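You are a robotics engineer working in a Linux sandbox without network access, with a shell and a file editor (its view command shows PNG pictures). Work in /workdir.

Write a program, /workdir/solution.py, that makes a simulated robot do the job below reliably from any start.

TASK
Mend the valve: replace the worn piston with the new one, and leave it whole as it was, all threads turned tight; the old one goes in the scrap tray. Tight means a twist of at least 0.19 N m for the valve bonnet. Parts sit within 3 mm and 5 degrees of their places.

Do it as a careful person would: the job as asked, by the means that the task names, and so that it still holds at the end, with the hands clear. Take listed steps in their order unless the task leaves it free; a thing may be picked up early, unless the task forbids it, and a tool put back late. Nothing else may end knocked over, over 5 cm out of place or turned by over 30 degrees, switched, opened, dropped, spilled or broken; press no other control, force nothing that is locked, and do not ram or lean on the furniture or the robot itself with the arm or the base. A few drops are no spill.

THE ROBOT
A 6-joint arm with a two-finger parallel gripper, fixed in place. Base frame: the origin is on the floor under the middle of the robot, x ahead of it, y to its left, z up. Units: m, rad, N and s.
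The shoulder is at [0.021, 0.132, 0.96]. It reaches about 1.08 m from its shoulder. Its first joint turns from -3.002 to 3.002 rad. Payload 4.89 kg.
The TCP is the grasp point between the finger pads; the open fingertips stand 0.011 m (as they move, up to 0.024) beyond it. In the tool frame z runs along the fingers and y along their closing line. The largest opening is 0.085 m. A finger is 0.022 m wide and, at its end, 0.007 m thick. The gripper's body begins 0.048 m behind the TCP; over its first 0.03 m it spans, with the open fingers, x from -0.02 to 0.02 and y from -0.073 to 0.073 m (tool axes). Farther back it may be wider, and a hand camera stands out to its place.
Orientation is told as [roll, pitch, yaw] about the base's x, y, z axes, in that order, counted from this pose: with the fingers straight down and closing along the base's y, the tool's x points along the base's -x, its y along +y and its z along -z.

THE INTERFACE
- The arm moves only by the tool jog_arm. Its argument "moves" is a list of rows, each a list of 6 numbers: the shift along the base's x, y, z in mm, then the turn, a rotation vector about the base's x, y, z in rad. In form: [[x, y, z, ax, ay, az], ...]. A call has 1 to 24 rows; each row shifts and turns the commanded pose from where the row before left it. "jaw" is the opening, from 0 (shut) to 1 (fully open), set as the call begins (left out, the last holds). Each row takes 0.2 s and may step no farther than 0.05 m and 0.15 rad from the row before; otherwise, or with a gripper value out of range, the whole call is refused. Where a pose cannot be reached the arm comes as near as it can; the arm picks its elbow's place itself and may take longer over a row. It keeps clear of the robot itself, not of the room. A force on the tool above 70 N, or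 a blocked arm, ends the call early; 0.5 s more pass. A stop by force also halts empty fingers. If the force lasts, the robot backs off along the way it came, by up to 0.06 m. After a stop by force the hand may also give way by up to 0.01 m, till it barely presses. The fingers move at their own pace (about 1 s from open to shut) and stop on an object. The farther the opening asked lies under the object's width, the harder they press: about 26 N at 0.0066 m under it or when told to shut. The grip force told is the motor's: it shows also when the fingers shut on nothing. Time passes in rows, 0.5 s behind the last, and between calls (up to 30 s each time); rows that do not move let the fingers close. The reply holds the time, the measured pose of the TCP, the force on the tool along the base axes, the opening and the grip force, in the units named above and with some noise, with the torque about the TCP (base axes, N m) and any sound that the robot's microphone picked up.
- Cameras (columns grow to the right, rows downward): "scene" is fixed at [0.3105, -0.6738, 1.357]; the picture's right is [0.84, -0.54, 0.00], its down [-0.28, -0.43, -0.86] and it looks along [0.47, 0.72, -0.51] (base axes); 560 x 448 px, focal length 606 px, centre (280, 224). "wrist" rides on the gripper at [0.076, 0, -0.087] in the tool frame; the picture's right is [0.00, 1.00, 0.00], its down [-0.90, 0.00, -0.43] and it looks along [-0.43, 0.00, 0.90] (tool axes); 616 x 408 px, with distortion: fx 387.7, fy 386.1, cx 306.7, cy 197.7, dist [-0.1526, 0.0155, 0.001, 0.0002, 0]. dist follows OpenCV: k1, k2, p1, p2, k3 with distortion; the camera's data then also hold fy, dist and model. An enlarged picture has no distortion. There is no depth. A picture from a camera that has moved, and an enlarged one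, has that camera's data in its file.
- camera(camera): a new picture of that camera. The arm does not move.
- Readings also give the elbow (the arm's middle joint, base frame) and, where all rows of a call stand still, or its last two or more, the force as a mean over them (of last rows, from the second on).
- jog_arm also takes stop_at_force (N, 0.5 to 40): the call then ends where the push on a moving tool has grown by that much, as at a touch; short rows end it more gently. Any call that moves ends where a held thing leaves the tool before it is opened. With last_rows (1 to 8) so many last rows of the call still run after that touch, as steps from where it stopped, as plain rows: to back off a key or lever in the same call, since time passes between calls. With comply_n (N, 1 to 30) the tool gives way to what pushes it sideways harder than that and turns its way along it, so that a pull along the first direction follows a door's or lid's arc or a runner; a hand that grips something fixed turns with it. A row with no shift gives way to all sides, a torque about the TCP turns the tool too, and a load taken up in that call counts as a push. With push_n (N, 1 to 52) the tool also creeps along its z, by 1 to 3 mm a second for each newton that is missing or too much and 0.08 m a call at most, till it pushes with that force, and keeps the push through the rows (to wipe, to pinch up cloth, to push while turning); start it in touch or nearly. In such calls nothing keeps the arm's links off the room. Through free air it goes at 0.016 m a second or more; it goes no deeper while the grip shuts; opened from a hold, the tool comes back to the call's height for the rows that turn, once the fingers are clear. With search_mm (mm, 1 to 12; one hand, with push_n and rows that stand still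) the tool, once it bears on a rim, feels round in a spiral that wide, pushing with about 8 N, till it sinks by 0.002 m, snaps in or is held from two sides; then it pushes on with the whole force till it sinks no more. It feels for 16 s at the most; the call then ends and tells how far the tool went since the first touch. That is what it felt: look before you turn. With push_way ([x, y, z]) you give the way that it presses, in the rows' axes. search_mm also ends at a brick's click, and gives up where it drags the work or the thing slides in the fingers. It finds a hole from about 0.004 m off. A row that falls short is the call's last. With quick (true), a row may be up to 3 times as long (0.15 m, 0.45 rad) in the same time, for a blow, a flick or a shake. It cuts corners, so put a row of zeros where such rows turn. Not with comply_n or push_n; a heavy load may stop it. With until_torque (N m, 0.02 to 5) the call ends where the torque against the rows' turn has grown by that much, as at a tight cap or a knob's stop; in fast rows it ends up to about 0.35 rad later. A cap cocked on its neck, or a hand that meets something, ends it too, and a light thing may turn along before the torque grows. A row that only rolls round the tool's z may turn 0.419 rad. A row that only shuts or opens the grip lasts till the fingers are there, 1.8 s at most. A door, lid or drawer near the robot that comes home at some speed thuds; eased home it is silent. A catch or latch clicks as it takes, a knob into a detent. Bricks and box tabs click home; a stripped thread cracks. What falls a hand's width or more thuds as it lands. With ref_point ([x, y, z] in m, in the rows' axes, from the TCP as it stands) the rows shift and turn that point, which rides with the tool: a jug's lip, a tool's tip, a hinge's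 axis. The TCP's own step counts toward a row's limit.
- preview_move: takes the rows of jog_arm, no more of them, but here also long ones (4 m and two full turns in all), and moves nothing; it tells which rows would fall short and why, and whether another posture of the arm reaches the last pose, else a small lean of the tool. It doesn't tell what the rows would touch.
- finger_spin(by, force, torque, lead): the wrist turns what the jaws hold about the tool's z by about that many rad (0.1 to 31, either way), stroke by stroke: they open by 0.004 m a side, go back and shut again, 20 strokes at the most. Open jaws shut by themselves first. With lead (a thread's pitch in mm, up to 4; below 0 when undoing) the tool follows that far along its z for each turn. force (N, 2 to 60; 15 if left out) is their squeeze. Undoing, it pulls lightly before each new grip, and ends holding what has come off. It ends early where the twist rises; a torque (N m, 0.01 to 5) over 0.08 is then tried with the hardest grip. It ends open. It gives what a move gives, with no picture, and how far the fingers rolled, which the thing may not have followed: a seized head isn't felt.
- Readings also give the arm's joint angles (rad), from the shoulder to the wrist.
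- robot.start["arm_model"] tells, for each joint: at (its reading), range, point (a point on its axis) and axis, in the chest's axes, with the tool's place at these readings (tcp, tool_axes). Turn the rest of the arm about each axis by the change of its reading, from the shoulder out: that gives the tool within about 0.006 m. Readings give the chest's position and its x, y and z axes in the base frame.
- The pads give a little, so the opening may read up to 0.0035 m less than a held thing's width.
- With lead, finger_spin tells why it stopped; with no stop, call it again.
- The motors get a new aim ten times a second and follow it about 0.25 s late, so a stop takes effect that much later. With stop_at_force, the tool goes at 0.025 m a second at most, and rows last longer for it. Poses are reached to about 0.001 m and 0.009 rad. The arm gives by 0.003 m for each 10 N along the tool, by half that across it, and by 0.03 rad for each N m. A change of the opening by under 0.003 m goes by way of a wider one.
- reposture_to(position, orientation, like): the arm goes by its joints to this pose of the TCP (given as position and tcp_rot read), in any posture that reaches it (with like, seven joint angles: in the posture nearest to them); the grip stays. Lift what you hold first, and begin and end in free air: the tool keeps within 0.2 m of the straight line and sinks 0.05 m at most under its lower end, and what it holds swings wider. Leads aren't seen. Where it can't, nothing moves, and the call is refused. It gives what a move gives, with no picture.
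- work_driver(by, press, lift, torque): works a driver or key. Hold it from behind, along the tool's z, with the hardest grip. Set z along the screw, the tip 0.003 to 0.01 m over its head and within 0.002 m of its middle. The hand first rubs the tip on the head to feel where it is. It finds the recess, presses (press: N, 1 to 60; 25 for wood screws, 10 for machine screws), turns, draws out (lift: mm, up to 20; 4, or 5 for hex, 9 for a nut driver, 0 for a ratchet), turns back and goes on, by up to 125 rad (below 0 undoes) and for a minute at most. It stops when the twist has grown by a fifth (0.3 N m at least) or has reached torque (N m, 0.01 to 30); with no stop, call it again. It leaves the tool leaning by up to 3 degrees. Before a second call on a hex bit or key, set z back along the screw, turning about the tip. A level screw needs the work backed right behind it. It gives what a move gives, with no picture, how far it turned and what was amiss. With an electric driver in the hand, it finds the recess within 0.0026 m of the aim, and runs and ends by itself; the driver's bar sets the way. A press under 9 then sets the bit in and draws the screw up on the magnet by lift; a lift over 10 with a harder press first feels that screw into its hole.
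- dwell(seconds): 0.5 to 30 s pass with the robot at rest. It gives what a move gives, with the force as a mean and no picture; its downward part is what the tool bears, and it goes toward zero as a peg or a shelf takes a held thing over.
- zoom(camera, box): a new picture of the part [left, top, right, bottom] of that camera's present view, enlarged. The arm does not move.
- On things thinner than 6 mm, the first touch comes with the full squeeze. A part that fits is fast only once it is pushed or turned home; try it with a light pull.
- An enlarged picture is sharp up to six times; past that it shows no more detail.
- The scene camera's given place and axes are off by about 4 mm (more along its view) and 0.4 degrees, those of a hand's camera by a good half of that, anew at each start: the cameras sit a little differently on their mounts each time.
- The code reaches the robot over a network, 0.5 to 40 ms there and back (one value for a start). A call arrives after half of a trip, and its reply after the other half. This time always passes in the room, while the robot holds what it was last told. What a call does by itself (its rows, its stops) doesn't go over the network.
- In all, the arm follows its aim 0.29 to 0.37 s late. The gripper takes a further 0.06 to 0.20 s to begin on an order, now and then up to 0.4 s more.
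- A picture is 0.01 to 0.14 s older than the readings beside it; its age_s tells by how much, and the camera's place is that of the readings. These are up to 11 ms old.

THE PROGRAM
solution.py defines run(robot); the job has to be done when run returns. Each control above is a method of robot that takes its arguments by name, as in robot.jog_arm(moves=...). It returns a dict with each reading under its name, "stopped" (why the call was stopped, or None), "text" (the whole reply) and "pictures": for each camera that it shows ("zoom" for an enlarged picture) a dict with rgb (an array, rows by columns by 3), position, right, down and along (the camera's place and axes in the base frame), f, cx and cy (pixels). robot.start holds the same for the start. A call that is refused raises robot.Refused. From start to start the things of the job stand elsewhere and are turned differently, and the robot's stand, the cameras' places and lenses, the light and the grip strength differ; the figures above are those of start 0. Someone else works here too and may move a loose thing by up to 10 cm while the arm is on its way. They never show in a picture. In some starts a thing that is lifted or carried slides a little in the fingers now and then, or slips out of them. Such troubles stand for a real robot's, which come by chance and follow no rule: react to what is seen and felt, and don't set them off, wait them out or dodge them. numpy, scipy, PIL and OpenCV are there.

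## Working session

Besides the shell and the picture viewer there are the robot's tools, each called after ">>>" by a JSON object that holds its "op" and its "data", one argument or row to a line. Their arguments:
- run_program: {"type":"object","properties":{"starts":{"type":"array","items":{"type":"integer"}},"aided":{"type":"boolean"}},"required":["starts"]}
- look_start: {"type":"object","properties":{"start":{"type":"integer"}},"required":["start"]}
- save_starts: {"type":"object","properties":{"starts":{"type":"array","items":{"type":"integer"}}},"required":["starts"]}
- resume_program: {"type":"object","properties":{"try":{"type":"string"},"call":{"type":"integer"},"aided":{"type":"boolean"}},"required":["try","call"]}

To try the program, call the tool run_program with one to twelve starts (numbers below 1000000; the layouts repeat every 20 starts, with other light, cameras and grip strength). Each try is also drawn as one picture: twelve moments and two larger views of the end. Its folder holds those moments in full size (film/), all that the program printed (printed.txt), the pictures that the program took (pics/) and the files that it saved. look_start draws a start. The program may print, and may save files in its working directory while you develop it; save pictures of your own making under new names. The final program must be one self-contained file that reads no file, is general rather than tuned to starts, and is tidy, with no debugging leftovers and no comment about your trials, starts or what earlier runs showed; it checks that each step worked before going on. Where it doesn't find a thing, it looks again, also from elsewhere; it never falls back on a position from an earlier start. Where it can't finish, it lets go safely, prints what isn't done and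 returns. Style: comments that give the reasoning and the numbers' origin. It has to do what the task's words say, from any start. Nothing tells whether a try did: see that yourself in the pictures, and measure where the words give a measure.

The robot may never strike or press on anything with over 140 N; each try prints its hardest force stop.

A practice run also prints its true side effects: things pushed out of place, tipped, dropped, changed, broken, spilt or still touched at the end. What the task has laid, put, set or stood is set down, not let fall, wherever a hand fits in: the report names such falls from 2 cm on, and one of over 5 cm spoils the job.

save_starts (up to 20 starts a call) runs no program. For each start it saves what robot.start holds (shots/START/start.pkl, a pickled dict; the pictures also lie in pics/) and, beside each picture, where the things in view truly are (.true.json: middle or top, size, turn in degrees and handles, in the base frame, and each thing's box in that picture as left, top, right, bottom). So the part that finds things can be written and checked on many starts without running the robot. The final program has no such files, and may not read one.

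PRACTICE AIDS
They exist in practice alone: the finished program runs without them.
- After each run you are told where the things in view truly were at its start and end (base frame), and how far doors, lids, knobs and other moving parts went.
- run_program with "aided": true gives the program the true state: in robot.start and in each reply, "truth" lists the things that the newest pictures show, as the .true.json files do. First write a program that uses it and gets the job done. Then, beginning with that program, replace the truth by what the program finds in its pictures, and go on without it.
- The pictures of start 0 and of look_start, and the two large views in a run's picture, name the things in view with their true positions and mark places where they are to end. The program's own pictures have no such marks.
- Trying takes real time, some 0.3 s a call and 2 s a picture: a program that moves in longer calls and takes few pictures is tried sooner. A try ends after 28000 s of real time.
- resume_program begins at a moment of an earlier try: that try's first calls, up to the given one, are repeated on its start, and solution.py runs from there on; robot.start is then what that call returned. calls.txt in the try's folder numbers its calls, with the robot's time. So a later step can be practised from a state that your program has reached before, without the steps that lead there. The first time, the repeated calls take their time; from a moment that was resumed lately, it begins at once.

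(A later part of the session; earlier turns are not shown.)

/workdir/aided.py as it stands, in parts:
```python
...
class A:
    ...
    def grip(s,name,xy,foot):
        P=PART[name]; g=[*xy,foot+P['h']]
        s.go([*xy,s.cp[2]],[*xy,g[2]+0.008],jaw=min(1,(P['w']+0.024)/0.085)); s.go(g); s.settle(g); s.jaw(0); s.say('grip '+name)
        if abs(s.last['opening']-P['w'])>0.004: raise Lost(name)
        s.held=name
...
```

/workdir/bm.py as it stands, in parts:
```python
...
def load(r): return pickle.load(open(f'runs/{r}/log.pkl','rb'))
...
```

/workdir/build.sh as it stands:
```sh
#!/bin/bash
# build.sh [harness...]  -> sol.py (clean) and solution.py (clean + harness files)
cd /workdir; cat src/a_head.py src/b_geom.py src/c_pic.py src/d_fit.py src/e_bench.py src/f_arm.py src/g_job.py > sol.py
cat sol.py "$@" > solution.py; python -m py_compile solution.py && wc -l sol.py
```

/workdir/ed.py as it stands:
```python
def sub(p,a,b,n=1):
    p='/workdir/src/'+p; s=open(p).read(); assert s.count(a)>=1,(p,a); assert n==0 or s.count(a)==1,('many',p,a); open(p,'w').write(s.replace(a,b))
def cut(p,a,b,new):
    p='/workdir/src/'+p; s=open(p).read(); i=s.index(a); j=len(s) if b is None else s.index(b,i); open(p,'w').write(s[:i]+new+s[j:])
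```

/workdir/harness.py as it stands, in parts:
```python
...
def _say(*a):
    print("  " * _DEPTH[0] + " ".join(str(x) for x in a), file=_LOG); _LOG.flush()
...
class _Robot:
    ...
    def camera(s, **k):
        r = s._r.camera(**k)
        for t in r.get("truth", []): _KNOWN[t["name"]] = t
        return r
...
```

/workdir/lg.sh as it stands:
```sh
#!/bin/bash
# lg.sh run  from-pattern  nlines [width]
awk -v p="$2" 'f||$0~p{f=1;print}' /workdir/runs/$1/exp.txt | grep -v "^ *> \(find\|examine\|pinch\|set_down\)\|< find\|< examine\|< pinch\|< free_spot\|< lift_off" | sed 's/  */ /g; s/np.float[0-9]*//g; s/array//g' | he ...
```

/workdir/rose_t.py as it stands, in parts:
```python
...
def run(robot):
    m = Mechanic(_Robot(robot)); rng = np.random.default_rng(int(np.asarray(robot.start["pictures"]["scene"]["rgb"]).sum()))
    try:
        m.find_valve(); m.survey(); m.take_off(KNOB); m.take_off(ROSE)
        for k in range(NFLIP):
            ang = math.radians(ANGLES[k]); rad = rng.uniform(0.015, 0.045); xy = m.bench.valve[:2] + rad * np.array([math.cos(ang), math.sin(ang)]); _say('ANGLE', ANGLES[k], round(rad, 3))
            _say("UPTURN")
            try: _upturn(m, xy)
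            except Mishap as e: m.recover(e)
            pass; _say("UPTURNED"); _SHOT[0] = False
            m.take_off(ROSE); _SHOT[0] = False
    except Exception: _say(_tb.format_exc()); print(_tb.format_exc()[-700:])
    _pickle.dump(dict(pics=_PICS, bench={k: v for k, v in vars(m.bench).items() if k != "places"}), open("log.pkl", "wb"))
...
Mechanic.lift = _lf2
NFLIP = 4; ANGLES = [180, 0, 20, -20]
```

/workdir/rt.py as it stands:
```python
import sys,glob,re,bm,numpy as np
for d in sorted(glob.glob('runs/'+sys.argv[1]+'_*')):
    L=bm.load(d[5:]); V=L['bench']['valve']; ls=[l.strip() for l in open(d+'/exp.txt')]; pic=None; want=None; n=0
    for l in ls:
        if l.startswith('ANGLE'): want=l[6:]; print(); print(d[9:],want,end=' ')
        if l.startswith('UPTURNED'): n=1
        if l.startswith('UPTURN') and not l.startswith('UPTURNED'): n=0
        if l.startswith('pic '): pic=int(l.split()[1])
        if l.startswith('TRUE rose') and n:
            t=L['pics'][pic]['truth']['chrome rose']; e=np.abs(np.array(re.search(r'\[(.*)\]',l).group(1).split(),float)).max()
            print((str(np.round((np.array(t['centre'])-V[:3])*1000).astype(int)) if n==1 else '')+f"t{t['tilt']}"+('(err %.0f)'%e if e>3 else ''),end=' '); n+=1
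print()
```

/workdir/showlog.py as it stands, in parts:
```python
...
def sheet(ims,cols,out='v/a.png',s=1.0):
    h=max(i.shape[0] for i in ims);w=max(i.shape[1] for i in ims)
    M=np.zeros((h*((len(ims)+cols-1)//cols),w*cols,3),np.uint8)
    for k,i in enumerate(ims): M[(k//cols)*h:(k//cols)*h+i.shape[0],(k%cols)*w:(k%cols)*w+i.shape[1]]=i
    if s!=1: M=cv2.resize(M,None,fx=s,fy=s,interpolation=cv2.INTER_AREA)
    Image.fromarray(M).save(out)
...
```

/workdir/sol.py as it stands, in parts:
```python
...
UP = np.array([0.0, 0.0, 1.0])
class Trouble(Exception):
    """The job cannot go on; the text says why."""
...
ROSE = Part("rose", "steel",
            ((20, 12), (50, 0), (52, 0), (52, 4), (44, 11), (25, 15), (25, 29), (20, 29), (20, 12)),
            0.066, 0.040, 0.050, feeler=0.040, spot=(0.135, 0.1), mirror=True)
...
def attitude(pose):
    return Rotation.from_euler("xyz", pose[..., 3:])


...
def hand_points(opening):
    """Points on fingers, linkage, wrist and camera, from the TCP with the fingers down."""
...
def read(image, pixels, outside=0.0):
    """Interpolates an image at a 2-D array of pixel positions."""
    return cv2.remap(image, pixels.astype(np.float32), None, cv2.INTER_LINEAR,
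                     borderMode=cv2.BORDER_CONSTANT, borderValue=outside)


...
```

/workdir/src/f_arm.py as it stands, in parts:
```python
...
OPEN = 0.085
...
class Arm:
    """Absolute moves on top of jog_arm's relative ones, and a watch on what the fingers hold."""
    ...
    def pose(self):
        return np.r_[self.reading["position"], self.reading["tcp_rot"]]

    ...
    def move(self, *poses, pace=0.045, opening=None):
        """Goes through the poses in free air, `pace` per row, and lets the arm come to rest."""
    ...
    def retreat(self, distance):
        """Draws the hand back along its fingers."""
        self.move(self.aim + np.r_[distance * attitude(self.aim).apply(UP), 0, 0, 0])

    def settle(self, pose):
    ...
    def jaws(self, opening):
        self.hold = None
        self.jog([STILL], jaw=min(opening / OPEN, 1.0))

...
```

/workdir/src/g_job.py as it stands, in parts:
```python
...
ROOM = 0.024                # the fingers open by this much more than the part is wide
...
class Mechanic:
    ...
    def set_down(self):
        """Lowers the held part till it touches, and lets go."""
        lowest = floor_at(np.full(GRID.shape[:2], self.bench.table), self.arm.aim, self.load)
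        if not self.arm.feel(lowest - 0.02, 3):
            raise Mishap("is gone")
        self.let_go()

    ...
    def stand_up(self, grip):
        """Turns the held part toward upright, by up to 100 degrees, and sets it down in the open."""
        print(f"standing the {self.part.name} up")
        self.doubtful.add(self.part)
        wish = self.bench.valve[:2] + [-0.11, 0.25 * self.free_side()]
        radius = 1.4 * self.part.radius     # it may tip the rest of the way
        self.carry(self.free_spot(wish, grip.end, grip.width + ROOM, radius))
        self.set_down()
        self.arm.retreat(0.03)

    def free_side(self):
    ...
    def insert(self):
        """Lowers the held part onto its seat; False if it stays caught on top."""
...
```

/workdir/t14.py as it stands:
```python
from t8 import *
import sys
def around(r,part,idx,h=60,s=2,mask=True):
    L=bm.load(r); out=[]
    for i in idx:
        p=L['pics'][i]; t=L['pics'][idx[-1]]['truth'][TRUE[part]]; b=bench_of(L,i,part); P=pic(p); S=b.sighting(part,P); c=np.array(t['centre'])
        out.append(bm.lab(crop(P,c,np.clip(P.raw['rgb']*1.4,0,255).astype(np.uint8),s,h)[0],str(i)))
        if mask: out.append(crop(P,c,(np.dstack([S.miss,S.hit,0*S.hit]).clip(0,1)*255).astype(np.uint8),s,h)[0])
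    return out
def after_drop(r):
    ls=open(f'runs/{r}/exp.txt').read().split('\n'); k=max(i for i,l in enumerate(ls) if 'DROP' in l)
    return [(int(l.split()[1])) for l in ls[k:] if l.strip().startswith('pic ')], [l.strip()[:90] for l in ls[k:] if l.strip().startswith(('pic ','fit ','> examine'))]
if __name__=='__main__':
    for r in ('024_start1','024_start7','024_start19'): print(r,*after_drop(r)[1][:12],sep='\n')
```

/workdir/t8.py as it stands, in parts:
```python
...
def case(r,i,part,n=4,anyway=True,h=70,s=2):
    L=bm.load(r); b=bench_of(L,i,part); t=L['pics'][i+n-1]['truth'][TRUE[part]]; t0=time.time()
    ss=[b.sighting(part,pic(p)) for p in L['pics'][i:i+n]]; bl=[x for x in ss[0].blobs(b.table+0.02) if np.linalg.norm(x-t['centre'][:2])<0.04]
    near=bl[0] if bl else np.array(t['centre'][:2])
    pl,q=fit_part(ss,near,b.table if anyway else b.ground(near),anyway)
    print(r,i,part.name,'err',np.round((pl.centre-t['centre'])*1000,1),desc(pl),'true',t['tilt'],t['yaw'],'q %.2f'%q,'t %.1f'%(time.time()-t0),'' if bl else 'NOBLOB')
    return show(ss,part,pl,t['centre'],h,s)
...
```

View /workdir/runs/033_start13/film.png

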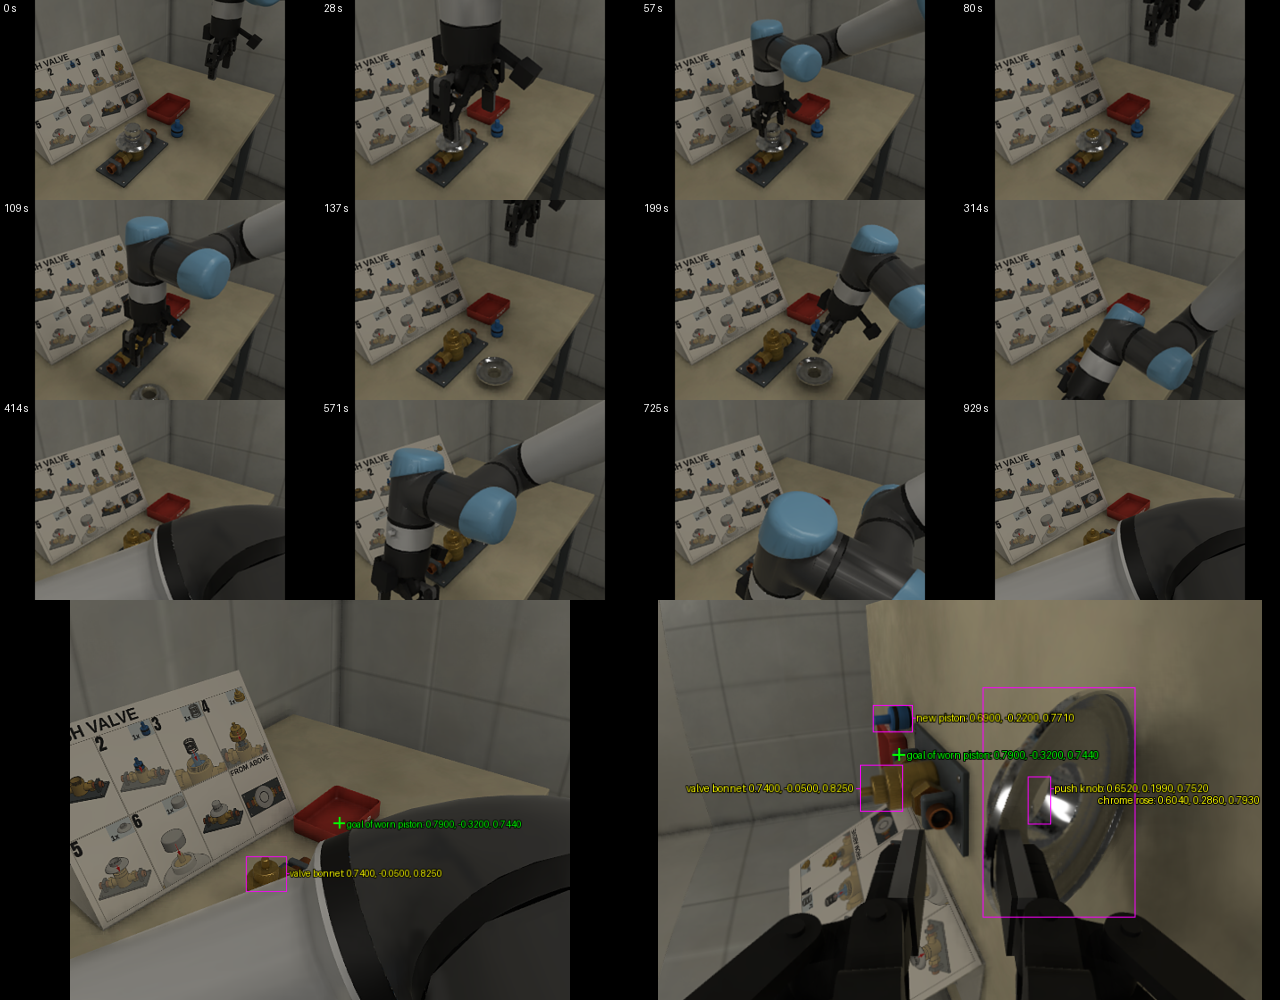

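```bash
cd /workdir && python - <<'E'
from ed import *
sub('g_job.py','''        self.set_down()
        self.arm.retreat(0.03)
''','''        self.set_down()
        self.arm.retreat(0.08)      # the rose leans on a finger for the first 0.04 m
''')
s=open('rose_t.py').read()
s=s.replace("NFLIP = 4; ANGLES = [180, 0, 20, -20]","""NFLIP = 2; ANGLES = [180, 0]
_su = Mechanic.stand_up; _N = [0]
def _su2(self, grip):
    _N[0] += 1
    if _N[0] > 4: raise Trouble("enough")
    _su(self, grip)
Mechanic.stand_up = _su2""").replace("print(_tb.format_exc()[-700:])","print(_tb.format_exc()[-70:])")
open('rose_t.py','w').write(s)
E
./build.sh harness.py rose_t.py; grep "UPTURNED\|fit rose\|TRUE rose\|> pinch\|^ *pic" runs/033_start15/exp.txt | awk '/UPTURNED/{f=1} f' | sed 's/  */ /g; s/> pinch rose P([^)]*)//' | cut -c1-100 | sed -n 26,46p;  for r in 17 8; do grep -B6 "TRUE rose" runs/033_start$r/exp.txt | grep -B6 "mm \[[^]]*[23][0-9]\.[^]]*\] tilt 180" | head -7 | sed 's/  */ /g' | cut -c1-100; done
```

```text
1552 sol.py
 pic 33 [ 0.7156 0.3415 0.9053 -0.002 -0.295 -1.571 ]
 pic 34 [ 0.6396 0.3018 1.1026 0. 0. -0.005 ]
 pic 35 [ 0.6375 0.4013 0.9128 0. 0. -0.005 ]
 pic 36 [ 0.6787 0.4119 0.9123 0. 0. -0.005 ]
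 pic 37 [ 0.6842 0.3607 0.9048 -0.002 -0.303 1.567 ]
 pic 38 [ 0.6387 0.4067 0.9055 0.003 -0.3 -0.004 ]
 pic 39 [ 0.6837 0.4528 0.9053 0. -0.303 -1.574 ]
 pic 40 [ 0.6622 0.3239 0.9116 0.005 0.004 -0.002 ]
 fit rose 1 up P([0.6669 0.3801 0.7553] tilt 0 head 0) q 0.78
 pic 41 [ 0.6635 0.3113 0.9039 0. -0.299 1.566 ]
 pic 42 [ 0.6172 0.358 0.904 0. -0.306 -0.005 ]
 pic 43 [ 0.6637 0.4037 0.904 0. -0.302 -1.572 ]
 fit rose 4 any P([0.6655 0.3773 0.7544] tilt 180 head -142) q 0.79
 TRUE rose err mm [0.5 0.3 0.4] tilt 180 yaw -38.0
  G([0.666 0.316 0.778 0.785 0.001 0.015] w0.006 end [0 0] c-0.7)
 pic 44 [ 0.6791 0.3032 0.9115 -0.004 0.002 -0.002 ]
 pic 45 [ 0.616 0.3033 1.1007 -0.004 0.002 -0.002 ]
 pic 46 [ 0.6233 0.1941 0.9134 -0.004 0.002 -0.002 ]
 fit rose 1 up P([0.6293 0.1975 0.7553] tilt 0 head 0) q 0.80
 pic 47 [ 0.6312 0.1578 0.904 0. -0.299 1.564 ]
 pic 48 [ 0.5847 0.2043 0.9049 -0.002 -0.295 -0.007 ]
 fit rose 1 up P([0.7248 0.0939 0.7613] tilt 0 head 0) q 0.36
 pic 27 [ 0.7064 0.0006 0.8939 -0.002 -0.454 0.799 ]
 pic 28 [ 0.6855 0.0491 0.8935 0.003 -0.448 -0.002 ]
 pic 29 [ 0.7053 0.0967 0.8929 -0.005 -0.452 -0.798 ]
 fit rose 4 any P([0.6684 0.0705 0.7762] tilt 22 head -36) q 0.64
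 < examine = P([0.6684 0.0705 0.7762] tilt 22 head -36) | t229.7 p[ 0.7053 0.0967 0.8929 -0.005 -0.4
 TRUE rose err mm [12.4 -9.5 22.2] tilt 180 yaw -86.0
 fit rose 1 up P([ 0.751 -0.0052 0.7618] tilt 0 head 0) q 0.04
 pic 29 [ 0.7283 -0.05 0.8957 -0.002 -0.452 0.801 ]
 pic 30 [ 0.7083 -0.0014 0.8965 -0.002 -0.45 0.002 ]
 pic 31 [ 0.7289 0.0472 0.8961 0.002 -0.447 -0.798 ]
 fit rose 4 any P([0.8521 0.0079 0.7929] tilt 85 head 4) q 0.84
 < examine = P([0.8521 0.0079 0.7929] tilt 85 head 4) | t271.1 p[ 0.7289 0.0472 0.8961 0.002 -0.447 
 TRUE rose err mm [-17.9 -6.1 38.9] tilt 180 yaw -103.0
```

>>> {"op": "run_program", "data": {
  "starts": [13,2,11,5],
  "aided": true
}}

```text
start 13: the program ran to its end; ended at 575 s after 214 calls; force stops 0; side effects: fv rose is still touched; picture: runs/034_start13/film.png
truly, at the start (base frame, m): new piston middle [0.69, -0.22, 0.771], turned -83.0 degrees; chrome rose middle [0.74, -0.05, 0.821], turned -90.0 degrees; push knob middle [0.74, -0.05, 0.848], turned -90.0 degrees; scrap top [0.79, -0.32, 0.744], turned -90.0 degrees; scrap tray middle [0.79, -0.32, 0.757], turned -90.0 degrees
truly, at the end (base frame, m): chrome rose middle [0.628, 0.251, 0.78], turned -137.0 degrees; valve bonnet middle [0.74, -0.05, 0.825], turned -90.0 degrees; push knob middle [0.65, 0.199, 0.752], turned -89.0 degrees
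the rose dropped
standing the rose up
standing the rose up
standing the rose up
standing the rose up

                  ^^^^^^^^^^^^^^^^^^^^^^^
<run_path>.Trouble: enough

start 2: the program ran to its end; ended at 694 s after 259 calls; force stops 0; side effects: fv rose is still touched; picture: runs/034_start2/film.png
truly, at the start (base frame, m): new piston middle [0.619, -0.257, 0.771], turned -77.0 degrees; chrome rose middle [0.79, -0.1, 0.821], turned -90.0 degrees; push knob middle [0.79, -0.1, 0.848], turned -90.0 degrees; scrap top [0.799, -0.346, 0.744], turned -92.0 degrees
truly, at the end (base frame, m): new piston middle [0.619, -0.257, 0.771], turned -77.0 degrees; chrome rose middle [0.639, 0.311, 0.757], turned 155.0 degrees; valve bonnet middle [0.79, -0.1, 0.825], turned -90.0 degrees; scrap top [0.799, -0.346, 0.744], turned -92.0 degrees
the rose dropped
standing the rose up
standing the rose up
the rose dropped
standing the rose up
standing the rose up

                  ^^^^^^^^^^^^^^^^^^^^^^^
<run_path>.Trouble: enough

start 11: the program ran to its end; ended at 625 s after 255 calls; force stops 0; side effects: none; picture: runs/034_start11/film.png
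truly, at the start (base frame, m): new piston middle [0.698, -0.111, 0.771], turned 175.0 degrees; chrome rose middle [0.79, 0.05, 0.821], turned -90.0 degrees; push knob middle [0.79, 0.05, 0.848], turned -90.0 degrees; scrap top [0.87, -0.251, 0.744], turned 40.0 degrees
truly, at the end (base frame, m): new piston middle [0.698, -0.111, 0.771], turned 175.0 degrees; chrome rose middle [0.657, 0.153, 0.754], turned 134.0 degrees; valve bonnet middle [0.79, 0.05, 0.825], turned -90.0 degrees; push knob middle [0.713, 0.312, 0.752], turned -85.0 degrees; valve leaflet middle [1.019, 0.165, 0.873], turned -74.0 degrees
the rose dropped
standing the rose up
the rose slipped
the rose dropped
standing the rose up
standing the rose up

start 5: the program ran to its end; ended at 760 s after 284 calls; force stops 0; side effects: fv rose is still touched; picture: runs/034_start5/film.png
truly, at the start (base frame, m): new piston middle [0.623, -0.25, 0.771], turned 89.0 degrees; chrome rose middle [0.74, 0.05, 0.821], turned -90.0 degrees; push knob middle [0.74, 0.05, 0.848], turned -90.0 degrees; scrap top [0.747, -0.2, 0.744], turned -72.0 degrees
truly, at the end (base frame, m): new piston middle [0.623, -0.25, 0.771], turned 89.0 degrees; chrome rose middle [0.602, 0.351, 0.764], turned -71.0 degrees; valve bonnet middle [0.74, 0.05, 0.825], turned -90.0 degrees; push knob middle [0.656, 0.286, 0.752], turned -88.0 degrees; scrap top [0.747, -0.2, 0.744], turned -72.0 degrees
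the rose dropped
standing the rose up
the rose dropped
standing the rose up
standing the rose up
standing the rose up

                  ^^^^^^^^^^^^^^^^^^^^^^^
<run_path>.Trouble: enough
```

```bash
cd /workdir && python rt.py 034 | cut -c1-200; cat > rose_d.py <<'E'
def _tr(m, tag):
    r = m.robot.camera(camera="wrist"); t = [t for t in r["truth"] if t["name"] == "chrome rose"]
    _say("STAGE", tag, m.arm.pose[:3], m.arm.opening, t and (t[0]["centre"], t[0]["tilt"]), m.arm.reading["ft_force"])
_lg0 = Mechanic.let_go
def _lg3(self):
    thin = self.arm.opening < 0.012
    if thin: _tr(self, "touch")
    _lg0(self)
    if thin: _tr(self, "open")
Mechanic.let_go = _lg3
_rt = Arm.retreat
def _rt2(self, d):
    if d < 0.07: return _rt(self, d)
    for k in range(5): _rt(self, d / 5); _tr(_M[0], f"back{k}")
    _N[0] += 2
Arm.retreat = _rt2
NFLIP = 1
E
./build.sh harness.py rose_t.py rose_d.py
```

```text
start11 180 0.032 [-118    2   13]t180 t0 t0 t0 
start11 0 0.043 [113   9  13]t180 t180 t0 t0 
start13 180 0.018 [-125    9   13]t180(err 34) t180 t180 t180 t180 t173 
start2 180 0.041 [-136   32   13]t180 t180 t0 t0 t0 
start2 0 0.035 [ 90 -33  13]t180 t180 t180 
start5 180 0.045 [-60  16  49]t51(err 28) t63 t0 t0 
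start5 0 0.018 [131  37  13]t180 t173 t180 t180 
1552 sol.py
```

>>> {"op": "run_program", "data": {
  "starts": [13,2],
  "aided": true
}}

```text
start 13: the program ran to its end; ended at 339 s after 152 calls; force stops 0; side effects: none; picture: runs/035_start13/film.png
truly, at the start (base frame, m): new piston middle [0.69, -0.22, 0.771], turned -83.0 degrees; chrome rose middle [0.74, -0.05, 0.821], turned -90.0 degrees; push knob middle [0.74, -0.05, 0.848], turned -90.0 degrees; scrap top [0.79, -0.32, 0.744], turned -90.0 degrees; scrap tray middle [0.79, -0.32, 0.757], turned -90.0 degrees
truly, at the end (base frame, m): new piston middle [0.69, -0.22, 0.771], turned -83.0 degrees; chrome rose middle [0.605, 0.049, 0.754], turned 79.0 degrees; valve bonnet middle [0.74, -0.05, 0.825], turned -90.0 degrees; push knob middle [0.652, 0.2, 0.752], turned -90.0 degrees; valve leaflet middle [0.987, -0.098, 0.873], turned -97.0 degrees; scrap tray middle [0.79, -0.32, 0.757], turned -90.0 degrees
the rose dropped
standing the rose up

start 2: the program ran to its end; ended at 287 s after 134 calls; force stops 0; side effects: none; picture: runs/035_start2/film.png
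truly, at the start (base frame, m): new piston middle [0.619, -0.257, 0.771], turned -77.0 degrees; chrome rose middle [0.79, -0.1, 0.821], turned -90.0 degrees; push knob middle [0.79, -0.1, 0.848], turned -90.0 degrees; scrap top [0.799, -0.346, 0.744], turned -92.0 degrees
truly, at the end (base frame, m): new piston middle [0.619, -0.257, 0.771], turned -77.0 degrees; chrome rose middle [0.657, 0.005, 0.754], turned 57.0 degrees; valve bonnet middle [0.79, -0.1, 0.825], turned -90.0 degrees; push knob middle [0.7, 0.151, 0.752], turned -90.0 degrees; scrap top [0.799, -0.346, 0.744], turned -92.0 degrees; valve leaflet middle [1.02, -0.148, 0.873], turned -89.0 degrees; scrap tray middle [0.799, -0.346, 0.757], turned -92.0 degrees
the rose dropped
standing the rose up
```

```bash
cd /workdir && grep -h "STAGE" runs/035_*/exp.txt | sed 's/  */ /g'
```

```text
 STAGE touch [0.6117 0.3038 0.8393] 0.0055 ([0.612, 0.258, 0.793], 67) [0.4, 0.3, -0.7]
 STAGE open [0.6117 0.3038 0.8393] 0.026 ([0.617, 0.265, 0.791], 60) [-0.7, -0.6, -0.4]
 STAGE back0 [0.6111 0.3176 0.8446] 0.026 ([0.612, 0.275, 0.792], 63) [0.3, 0.5, -0.1]
 STAGE back1 [0.6118 0.3335 0.8496] 0.026 ([0.613, 0.286, 0.792], 66) [-0.3, -0.2, 0.2]
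 STAGE back2 [0.612 0.3479 0.8559] 0.026 ([0.613, 0.314, 0.754], 0) [-0.4, 0.4, 0.1]
 STAGE back3 [0.6112 0.363 0.8615] 0.026 ([0.613, 0.314, 0.754], 0) [0.7, 0.8, 1.1]
 STAGE back4 [0.6109 0.3784 0.8673] 0.026 ([0.613, 0.314, 0.754], 0) [-0.5, 0.0, 0.7]
 STAGE touch [0.6549 0.2589 0.8396] 0.0047 ([0.655, 0.214, 0.793], 68) [0.4, 0.1, -0.4]
 STAGE open [0.6549 0.259 0.8396] 0.025 ([0.655, 0.221, 0.792], 61) [0.9, 0.4, -0.2]
 STAGE back0 [0.6549 0.2737 0.8454] 0.025 ([0.655, 0.23, 0.792], 64) [0.5, 0.3, -0.4]
 STAGE back1 [0.6554 0.2886 0.8515] 0.025 ([0.655, 0.239, 0.793], 66) [0.2, 0.3, -0.1]
 STAGE back2 [0.6549 0.3028 0.8558] 0.025 ([0.655, 0.267, 0.754], 0) [-0.4, -0.2, -0.2]
 STAGE back3 [0.6546 0.3185 0.8619] 0.025 ([0.655, 0.267, 0.754], 0) [0.2, 0.2, -0.3]
 STAGE back4 [0.6543 0.3329 0.8676] 0.025 ([0.655, 0.267, 0.754], 0) [0.1, 0.0, -1.1]
```

```bash
cd /workdir && python - <<'E'
from ed import *
sub('f_arm.py','''        """Draws the hand back along its fingers."""
        self.move(self.aim + np.r_[distance * attitude(self.aim).apply(UP), 0, 0, 0])
''','''        """Draws the hand back along its fingers, slowly, so as not to drag anything along."""
        self.move(self.aim + np.r_[distance * attitude(self.aim).apply(UP), 0, 0, 0], pace=0.008)
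''')
sub('g_job.py','''grip.end, grip.width + ROOM, radius))
        self.set_down()
        self.arm.retreat(0.08)      # the rose leans on a finger for the first 0.04 m
''','''grip.end, OPEN, radius))
        self.set_down()
        self.arm.jaws(OPEN)
        self.arm.retreat(0.07)      # the rose leans on the lower finger for the first 0.04 m
''')
s=open('rose_d.py').read()
i=s.index('def _rt2')
s=s[:i]+'''def _rt2(self, d):
    if d < 0.065: return _rt(self, d)
    _tr(_M[0], "wide"); _rt(self, d); _tr(_M[0], "back")
Arm.retreat = _rt2
NFLIP = 2; ANGLES = [180, 170]
'''
s=s.replace('''    if thin: _tr(self, "touch")\n''','').replace('''    if thin: _tr(self, "open")\n''','')
open('rose_d.py','w').write(s)
E
./build.sh harness.py rose_t.py rose_d.py; cat > t16.py <<'E'
from t14 import *
ims=case('033_start17',26,ROSE,h=90,s=1)+case('033_start8',28,ROSE,h=90,s=1)
bm.sheet(ims,5)
E
grep -n "TRUE rose" runs/033_start15/exp.txt | sed -n 5,7p | cut -c1-100; grep -B22 -m1 "TRUE rose.*12[0-9]\." runs/033_start15/exp.txt | grep "pic\|fit\|TRUE\|exam" | sed 's/  */ /g' | cut -c1-110;  grep -B8 -m1 "TRUE rose.*3[0-9]\.[0-9]*\] tilt 180" runs/034_start13/exp.txt | grep "pic\|fit\|TRUE\|exam" | sed 's/  */ /g' | cut -c1-110
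```

```text
1553 sol.py
176:        TRUE rose err mm [0.5 0.3 0.4] tilt 180 yaw -38.0
201:        TRUE rose err mm [ 0.1 -0.3  0.4] tilt 180 yaw -68.0
223:        TRUE rose err mm [128.3  13.5  34.8] tilt 180 yaw -78.0
 TRUE rose err mm [ 0.1 -0.3 0.4] tilt 180 yaw -68.0
 > examine rose [0.6801 0.2988]
 pic 50 [ 0.6794 0.3029 0.9115 -0.005 0.002 -0.005 ]
 fit rose 1 up P([0.7409 0.3046 0.7553] tilt 0 head 0) q 0.28
 pic 51 [ 0.7099 0.2524 0.9046 0. -0.299 1.56 ]
 pic 52 [ 0.6641 0.2986 0.904 0.005 -0.3 -0.01 ]
 pic 53 [ 0.7106 0.3451 0.9045 -0.002 -0.293 -1.578 ]
 fit rose 4 any P([0.7093 0.2855 0.7888] tilt 101 head -31) q 0.69
 < examine = P([0.7093 0.2855 0.7888] tilt 101 head -31) | t533.1 p[ 0.7106 0.3451 0.9045 -0.002 -0.293 -1.578
 TRUE rose err mm [128.3 13.5 34.8] tilt 180 yaw -78.0
 > examine rose [ 0.7164 -0.0512]
 pic 20 [ 0.7152 -0.0517 0.9119 0.002 -0.003 0. ]
 fit rose 1 up P([ 0.7345 -0.0478 0.762 ] tilt 0 head 0) q 0.02
 pic 21 [ 0.6706 -0.1002 0.8972 -0.002 -0.45 0.801 ]
 pic 22 [ 0.6514 -0.0522 0.8968 0.002 -0.45 0. ]
 pic 23 [ 0.6723 -0.0043 0.8964 0.002 -0.452 -0.796 ]
 fit rose 4 any P([ 0.645 -0.0388 0.7881] tilt 102 head -0) q 0.56
 < examine = P([ 0.645 -0.0388 0.7881] tilt 102 head -0) | t156.4 p[ 0.6723 -0.0043 0.8964 0.002 -0.452 -0.796
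 TRUE rose err mm [30. 2.2 34.1] tilt 180 yaw -102.0
```

>>> {"op": "run_program", "data": {
  "starts": [13,2,11,5,8,1],
  "aided": true
}}

```text
start 13: the program ran to its end; ended at 969 s after 343 calls; force stops 0; side effects: fv rose on the floor; picture: runs/036_start13/film.png
truly, at the start (base frame, m): new piston middle [0.69, -0.22, 0.771], turned -83.0 degrees; chrome rose middle [0.74, -0.05, 0.821], turned -90.0 degrees; push knob middle [0.74, -0.05, 0.848], turned -90.0 degrees; scrap top [0.79, -0.32, 0.744], turned -90.0 degrees; scrap tray middle [0.79, -0.32, 0.757], turned -90.0 degrees
truly, at the end (base frame, m): new piston middle [0.69, -0.22, 0.771], turned -83.0 degrees; valve bonnet middle [0.74, -0.05, 0.825], turned -90.0 degrees; valve leaflet middle [0.987, -0.098, 0.873], turned -97.0 degrees; scrap tray middle [0.79, -0.32, 0.757], turned -90.0 degrees
the rose dropped
e} cannot be gripped")
<run_path>.Trouble: the rose cannot be gripped

start 2: the program ran to its end; ended at 281 s after 120 calls; force stops 1, the hardest at 312 N; side effects: fv rose is still touched; picture: runs/036_start2/film.png
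truly, at the start (base frame, m): new piston middle [0.619, -0.257, 0.771], turned -77.0 degrees; chrome rose middle [0.79, -0.1, 0.821], turned -90.0 degrees; push knob middle [0.79, -0.1, 0.848], turned -90.0 degrees; scrap top [0.799, -0.346, 0.744], turned -92.0 degrees
truly, at the end (base frame, m): new piston middle [0.619, -0.257, 0.771], turned -77.0 degrees; chrome rose middle [0.637, 0.03, 0.754], turned 97.0 degrees; valve bonnet middle [0.79, -0.1, 0.825], turned -90.0 degrees; push knob middle [0.726, 0.136, 0.752], turned -94.0 degrees; scrap top [0.799, -0.346, 0.744], turned -92.0 degrees; scrap tray middle [0.799, -0.346, 0.757], turned -92.0 degrees; valve leaflet middle [1.02, -0.148, 0.873], turned -89.0 degrees
the rose dropped
standing the rose up
ing on its way")
<run_path>.Trouble: the arm met something on its way

start 11: the program ran to its end; ended at 682 s after 273 calls; force stops 0; side effects: none; picture: runs/036_start11/film.png
truly, at the start (base frame, m): new piston middle [0.698, -0.111, 0.771], turned 175.0 degrees; chrome rose middle [0.79, 0.05, 0.821], turned -90.0 degrees; push knob middle [0.79, 0.05, 0.848], turned -90.0 degrees; scrap top [0.87, -0.251, 0.744], turned 40.0 degrees
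truly, at the end (base frame, m): new piston middle [0.698, -0.111, 0.771], turned 175.0 degrees; chrome rose middle [0.658, 0.15, 0.754], turned 83.0 degrees; valve bonnet middle [0.79, 0.05, 0.825], turned -90.0 degrees; push knob middle [0.7, 0.302, 0.752], turned -90.0 degrees; valve leaflet middle [1.019, 0.165, 0.873], turned -74.0 degrees
the rose slipped
the rose dropped
standing the rose up
the rose dropped
standing the rose up

start 5: the program ran to its end; ended at 1126 s after 400 calls; force stops 0; side effects: fv rose on the floor; picture: runs/036_start5/film.png
truly, at the start (base frame, m): new piston middle [0.623, -0.25, 0.771], turned 89.0 degrees; chrome rose middle [0.74, 0.05, 0.821], turned -90.0 degrees; push knob middle [0.74, 0.05, 0.848], turned -90.0 degrees; scrap top [0.747, -0.2, 0.744], turned -72.0 degrees
truly, at the end (base frame, m): new piston middle [0.623, -0.25, 0.771], turned 89.0 degrees; valve bonnet middle [0.74, 0.05, 0.825], turned -90.0 degrees; scrap top [0.747, -0.2, 0.744], turned -72.0 degrees; scrap tray middle [0.747, -0.2, 0.757], turned -72.0 degrees; valve leaflet middle [1.034, -0.041, 0.873], turned -98.0 degrees
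the rose dropped
the rose dropped
e} cannot be gripped")
<run_path>.Trouble: the rose cannot be gripped

start 8: the program ran to its end; ended at 461 s after 193 calls; force stops 0; side effects: none; picture: runs/036_start8/film.png
truly, at the start (base frame, m): new piston middle [0.674, -0.188, 0.771], turned 99.0 degrees; chrome rose middle [0.74, 0.0, 0.821], turned -90.0 degrees; push knob middle [0.74, 0.0, 0.848], turned -90.0 degrees; scrap top [0.772, -0.311, 0.744], turned -93.0 degrees
truly, at the end (base frame, m): new piston middle [0.682, -0.195, 0.771], turned 108.0 degrees; chrome rose middle [0.607, 0.101, 0.754], turned -17.0 degrees; valve bonnet middle [0.74, 0.0, 0.825], turned -90.0 degrees; push knob middle [0.649, 0.251, 0.752], turned -90.0 degrees; scrap top [0.772, -0.311, 0.744], turned -93.0 degrees; valve leaflet middle [1.022, -0.061, 0.873], turned -87.0 degrees
the rose dropped
the rose dropped
the rose slipped

start 1: the program ran to its end; ended at 657 s after 260 calls; force stops 0; side effects: fv rose is still touched; picture: runs/036_start1/film.png
truly, at the start (base frame, m): new piston middle [0.73, -0.154, 0.771], turned 53.0 degrees; chrome rose middle [0.84, 0.0, 0.821], turned -90.0 degrees; push knob middle [0.84, 0.0, 0.848], turned -90.0 degrees; scrap top [0.906, -0.233, 0.744], turned -79.0 degrees
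truly, at the end (base frame, m): chrome rose middle [0.688, -0.001, 0.757], turned -96.0 degrees; valve bonnet middle [0.84, 0.0, 0.825], turned -90.0 degrees; push knob middle [0.75, 0.252, 0.752], turned -24.0 degrees; scrap top [0.906, -0.233, 0.744], turned -79.0 degrees; scrap tray middle [0.906, -0.233, 0.757], turned -79.0 degrees; valve leaflet middle [1.138, -0.066, 0.873], turned -87.0 degrees
the knob slipped
the knob slipped
standing the knob up
standing the knob up
the knob slipped
standing the knob up
standing the knob up
the rose dropped

                  ^^^^^^^^^^^^^^^^^^^^^^^
<run_path>.Trouble: enough
```

```bash
cd /workdir && grep -h "STAGE" runs/036_*/exp.txt | sed 's/  */ /g' | cut -c1-80; python rt.py 036
```

```text
 STAGE wide [0.7313 0.2517 0.7749] 0.0852 ([0.84, 0.0, 0.821], 0) [0.0, -0.2, 0.
 STAGE back [0.7308 0.3136 0.8085] 0.0852 ([0.84, 0.0, 0.821], 0) [-0.5, -0.4, -
 STAGE wide [0.7305 0.2511 0.7719] 0.0852 ([0.84, 0.0, 0.821], 0) [-0.3, 0.2, -0
 STAGE back [0.7302 0.3128 0.8057] 0.0852 ([0.84, 0.0, 0.821], 0) [0.2, -0.7, 0.
 STAGE wide [0.7311 0.2512 0.7644] 0.085 ([0.84, 0.0, 0.821], 0) [0.7, 0.1, -0.4
 STAGE back [0.7305 0.2064 0.8178] 0.085 ([0.84, 0.0, 0.821], 0) [-1.4, -1.5, -0
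 STAGE wide [0.6534 0.1995 0.8396] 0.0853 ([0.651, 0.176, 0.784], 39) [0.1, 0.0,
 STAGE back [0.6543 0.2645 0.8639] 0.0853 ([0.648, 0.199, 0.754], 0) [-0.5, 0.2,
 STAGE wide [0.6531 0.1991 0.8392] 0.0852 ([0.658, 0.176, 0.783], 39) [-0.3, 0.1
 STAGE back [0.6535 0.2651 0.8634] 0.0852 ([0.659, 0.197, 0.754], 0) [0.5, 0.7, 
 STAGE wide [0.652 0.0466 0.8382] 0.0834 ([0.65, 0.029, 0.784], 40) [27.7, -9.1,

start1 180 0.026 [-153    0   14]t180 
start11 180 0.032 [-182    6   13]t180 t0 t0 
start11 170 0.043 [-200  -43   13]t180 t0 t0 
start13 180 0.018 
start2 180 0.041 [-136   12   13]t180 
start5 180 0.045 [-93  15  18]t5 t0 
start5 170 0.018 
start8 180 0.037 [-138   21   13]t0 t0 
start8 170 0.023 [-144 -216   13]t0 t0 t0 
```

```bash
cd /workdir && ./lg.sh 036_start2 "UPTURNED" 60 200 | grep -v "^ *pic\|^ *fit" | head -16; tail -5 runs/036_start2/calls.txt; ls runs/036_start2/pics | tail -4;  ls runs/036_start2/film
```

```text
UPTURNED
> take_off rose
 > fetch rose
 TRUE rose err mm [-0.2 -0.4 0.4] tilt 180 yaw -95.0
 < feel 0.7778 8 = False | t262.4 p[ 0.663 -0.1492 0.7767 0.782 0.002 0.148 ] o0.0292 F[-0.1, -0.4, 0.0] Tz-0.01
 < shut_on 0.0060 0.0040 = True | t264.8 p[ 0.6631 -0.1492 0.7774 0.789 0.005 0.149 ] o0.0055 F[-0.3, -0.3, 0.6] Tz-0.01
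 < feel 0.7807 25 = False | t265.7 p[ 0.6632 -0.1491 0.7792 0.789 0.005 0.149 ] o0.0055 F[-0.3, -0.1, 0.1] Tz0.0
 > stand_up G([ 0.663 -0.149 0.778 0.785 0.004 0.148] w0.006 end [0 0] c-0.7)
 < carry [ 0.65 0.05 0.8391 -1.22 0. 0. ] = None | t272.4 p[ 0.6475 0.052 0.8573 -1.218 -0.002 -0.002 ] o0.0055 F[-0.1, 0.3, -1.4] Tz0.03
 HELD rose [ 0.5 -9.1 4.4] tilt 68
 < feel 0.8191 3 = True | t274.6 p[ 0.6484 0.0525 0.8395 -1.218 -0.003 -0.002 ] o0.0055 F[-0.9, 0.4, -0.3] Tz0.03
 STAGE wide [0.652 0.0466 0.8382] 0.0834 ([0.65, 0.029, 0.784], 40) [27.7, -9.1, -15.9]
 !! ['stops so far: 1, the hardest at 312 N', 'stopped in row 11: the force on the tool passed its limit at 312 N (the readings are from after the stop); the commanded pose is now the measured one'] |
 X stand_up Trouble('the arm met something on its way') | t280.8 p[ 0.605 0.0431 0.7955 -1.404 0.035 0.094 ] o0.0343 F[30.7, -36.4, 4.2] Tz-1.34
 X fetch Trouble('the arm met something on its way') | t280.8 p[ 0.605 0.0431 0.7955 -1.404 0.035 0.094 ] o0.0343 F[30.7, -36.4, 4.2] Tz-1.34
X take_off Trouble('the arm met something on its way') | t280.8 p[ 0.605 0.0431 0.7955 -1.404 0.035 0.094 ] o0.0343 F[30.7, -36.4, 4.2] Tz-1.34
116 274.6 s jog_arm
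117 275.9 s jog_arm
118 277.6 s jog_arm
119 277.6 s camera
120 280.8 s jog_arm
142_wrist.json
142_wrist.png
146_wrist.json
146_wrist.png
00_0s.png
01_23s.png
02_33s.png
03_55s.png
04_68s.png
05_87s.png
06_99s.png
07_119s.png
08_135s.png
09_198s.png
10_223s.png
11_281s.png
```

View /workdir/runs/036_start2/film.png

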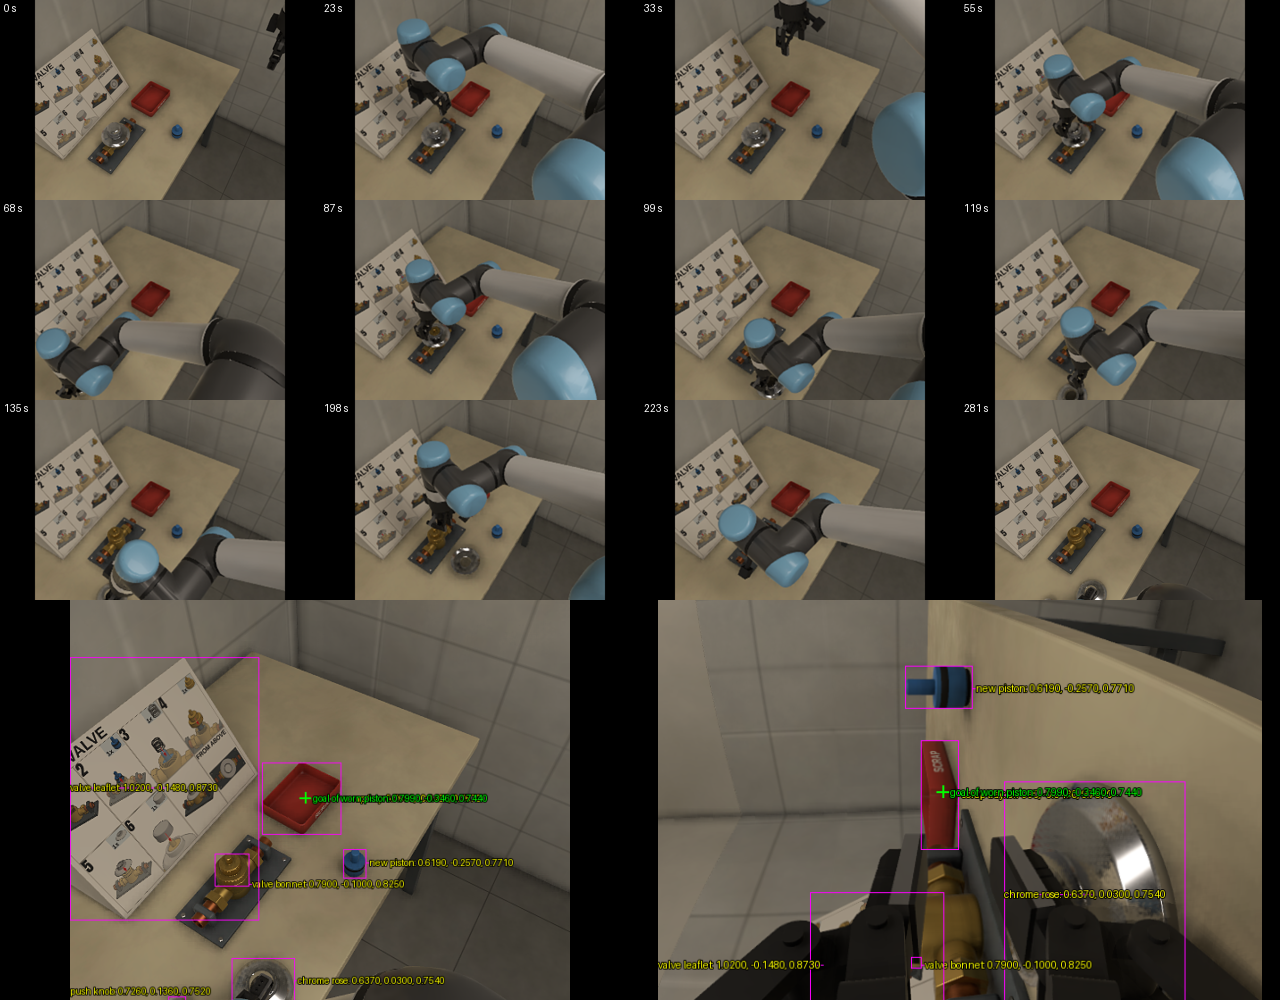

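```bash
cd /workdir && cat > t17.py <<'E'
import pickle,glob,numpy as np
from sol import *
np.set_printoptions(precision=3,suppress=True,linewidth=150)
S=pickle.load(open(sorted(glob.glob('shots/*/start.pkl'))[0],'rb')); M=S['arm_model']
if __name__=='__main__':
    for j in (M['joints'] if 'joints' in M else M): print(j)
    print({k:v for k,v in M.items() if k!='joints'} if isinstance(M,dict) else '')
E
python t17.py | cut -c1-220; grep -n "joint angles" -r runs/036_start2/*.txt | tail -2
```

```text
at
range
point
axis
slides
tcp
tool_axes
{'at': [0.28728, -0.13631, 0.0, 1.95041, 1.8141, 1.5708, 0.28728], 'range': [[-2.96706, 2.96706], [-1.65806, 1.95477], [0.0, 0.0], [0.03491, 2.86234], [-1.15192, 4.76475], [-2.96706, 2.96706], [-3.05433, 3.05433]], 'poin
```

```bash
cd /workdir && cat >> t17.py <<'E'
A=np.array(M['axis']);P=np.array(M['point']);Q0=np.array(M['at']);T0=np.array(M['tcp']);R0=np.array(M['tool_axes'])
def fk(q):
    R=np.eye(3);t=np.zeros(3);pts=[]
    for a,p,d in zip(A,P,q-Q0):
        pts.append(R@p+t); r=Rotation.from_rotvec(a*d).as_matrix(); t=t+R@(p-r@p); R=R@r
    return np.array(pts)+[0,0,.96],R@T0+t+[0,0,.96],R
def ik(pose):
    q=Q0.copy()
    for s in np.linspace(0.2,1,5):
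        g=np.r_[pose[:3],pose[3:]*s] if s<1 else pose
        def f(x):
            qq=np.insert(x,2,0); _,t,R=fk(qq); return np.r_[t-g[:3],0.2*(Rotation.from_matrix(R)*attitude(g).inv()).as_rotvec()]
        q=np.insert(optimize.least_squares(f,np.delete(q,2)).x,2,0)
    return q
def seg(p,a,b):
    u=np.clip((p-a)@(b-a)/((b-a)@(b-a)),0,1); return np.linalg.norm(p-a-u[:,None]*(b-a),axis=1)
def gap(pose,o):
    q=ik(pose); J,_,_=fk(q); h=hand_points(o); h=h[h[:,2]<0.17]; h=attitude(pose).apply(h)+pose[:3]
    n=np.array([-np.sin(q[0]),np.cos(q[0]),0]); w=J[4]-n*(n@(J[4]-[0.06,0,0])); e=J[3]-n*(n@(J[3]-[0.06,0,0]))
    return q,seg(h,e,w).min(),seg(h,w-0.05*n,w+0.134*n).min(),w[2]-0.74
if __name__=='__main__':
    print(P,A)
    print('hit',gap(np.array([0.6484,0.0525,0.8395,-1.218,0,0]),0.085))
    print('ok narrow',gap(np.array([0.6484,0.0525,0.8395,-1.218,0,0]),0.026))
    print('ok',gap(np.array([0.653,0.2,0.8395,-1.218,0,0]),0.085))
    for x,y in ((0.58,0.1),(0.58,0.35),(0.78,0.05),(0.78,0.35),(0.68,0.2)):
        print(x,y,'62',np.array(gap(np.array([x,y,0.765,0,1.08,1.57]),0.085)[1:]),'-40',np.array(gap(np.array([x,y,0.765,0,-0.7,1.57]),0.085)[1:]),'fwd',np.array(gap(np.array([x,y,0.84,-1.2,0,1.57]),0.085)[1:]),'rim+y',np.array(gap(np.array([x,y-0.3,0.778,-0.785,0,0]),0.03)[1:]))
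E
python t17.py | tail -22
```

```text
{'at': [0.28728, -0.13631, 0.0, 1.95041, 1.8141, 1.5708, 0.28728], 'range': [[-2.96706, 2.96706], [-1.65806, 1.95477], [0.0, 0.0], [0.03491, 2.86234], [-1.15192, 4.76475], [-2.96706, 2.96706], [-3.05433, 3.05433]], 'point': [[0.06, 0.0, 0.0], [0.0209, 0.1323, 0.0], [0.0209, 0.1323, 0.0], [0.0026, -0.0096, 0.4211], [0.3675, 0.0981, 0.3266], [0.3315, 0.2199, 0.3266], [0.4274, 0.2483, 0.2267]], 'axis': [[0.0, 0.0, 1.0], [-0.2833, 0.959, 0.0], [0.0, 0.0, 0.0], [-0.2833, 0.959, 0.0], [0.2833, -0.959, 0.0], [-0.959, -0.2833, 0.0], [0.0, 0.0, -1.0]], 'slides': [False, False, False, False, False, False, False], 'tcp': [0.4274, 0.2483, 0.0846], 'tool_axes': [[-1.0, 0.0, 0.0], [0.0, 1.0, 0.0], [0.0, 0.0, -1.0]]}
[[ 0.06   0.     0.   ]
 [ 0.021  0.132  0.   ]
 [ 0.021  0.132  0.   ]
 [ 0.003 -0.01   0.421]
 [ 0.367  0.098  0.327]
 [ 0.332  0.22   0.327]
 [ 0.427  0.248  0.227]] [[ 0.     0.     1.   ]
 [-0.283  0.959  0.   ]
 [ 0.     0.     0.   ]
 [-0.283  0.959  0.   ]
 [ 0.283 -0.959  0.   ]
 [-0.959 -0.283  0.   ]
 [ 0.     0.    -1.   ]]
hit (array([0.236, 0.757, 0.   , 1.655, 1.845, 2.72 , 0.609]), np.float64(0.05953590709916005), np.float64(0.047770699394392026), np.float64(0.2368413902979698))
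ok narrow (array([0.236, 0.757, 0.   , 1.655, 1.845, 2.72 , 0.609]), np.float64(0.060848140777919495), np.float64(0.048537769628215134), np.float64(0.2368413902979698))
ok (array([0.44 , 0.899, 0.   , 1.286, 1.327, 2.585, 0.937]), np.float64(0.07060387710339809), np.float64(0.06388774602784235), np.float64(0.25878835567632474))
0.58 0.1 62 [0.026 0.023 0.19 ] -40 [0.192 0.099 0.239] fwd [0.139 0.099 0.095] rim+y [0.052 0.052 0.18 ]
0.58 0.35 62 [0.045 0.044 0.214] -40 [0.194 0.099 0.2  ] fwd [0.081 0.081 0.097] rim+y [0.097 0.077 0.225]
0.78 0.05 62 [0.049 0.043 0.17 ] -40 [0.192 0.099 0.236] fwd [0.16  0.099 0.095] rim+y [0.053 0.052 0.181]
0.78 0.35 62 [0.035 0.035 0.207] -40 [0.195 0.099 0.203] fwd [0.103 0.092 0.096] rim+y [0.094 0.076 0.221]
0.68 0.2 62 [0.027 0.027 0.199] -40 [0.194 0.099 0.222] fwd [0.13  0.098 0.095] rim+y [0.066 0.063 0.199]
```

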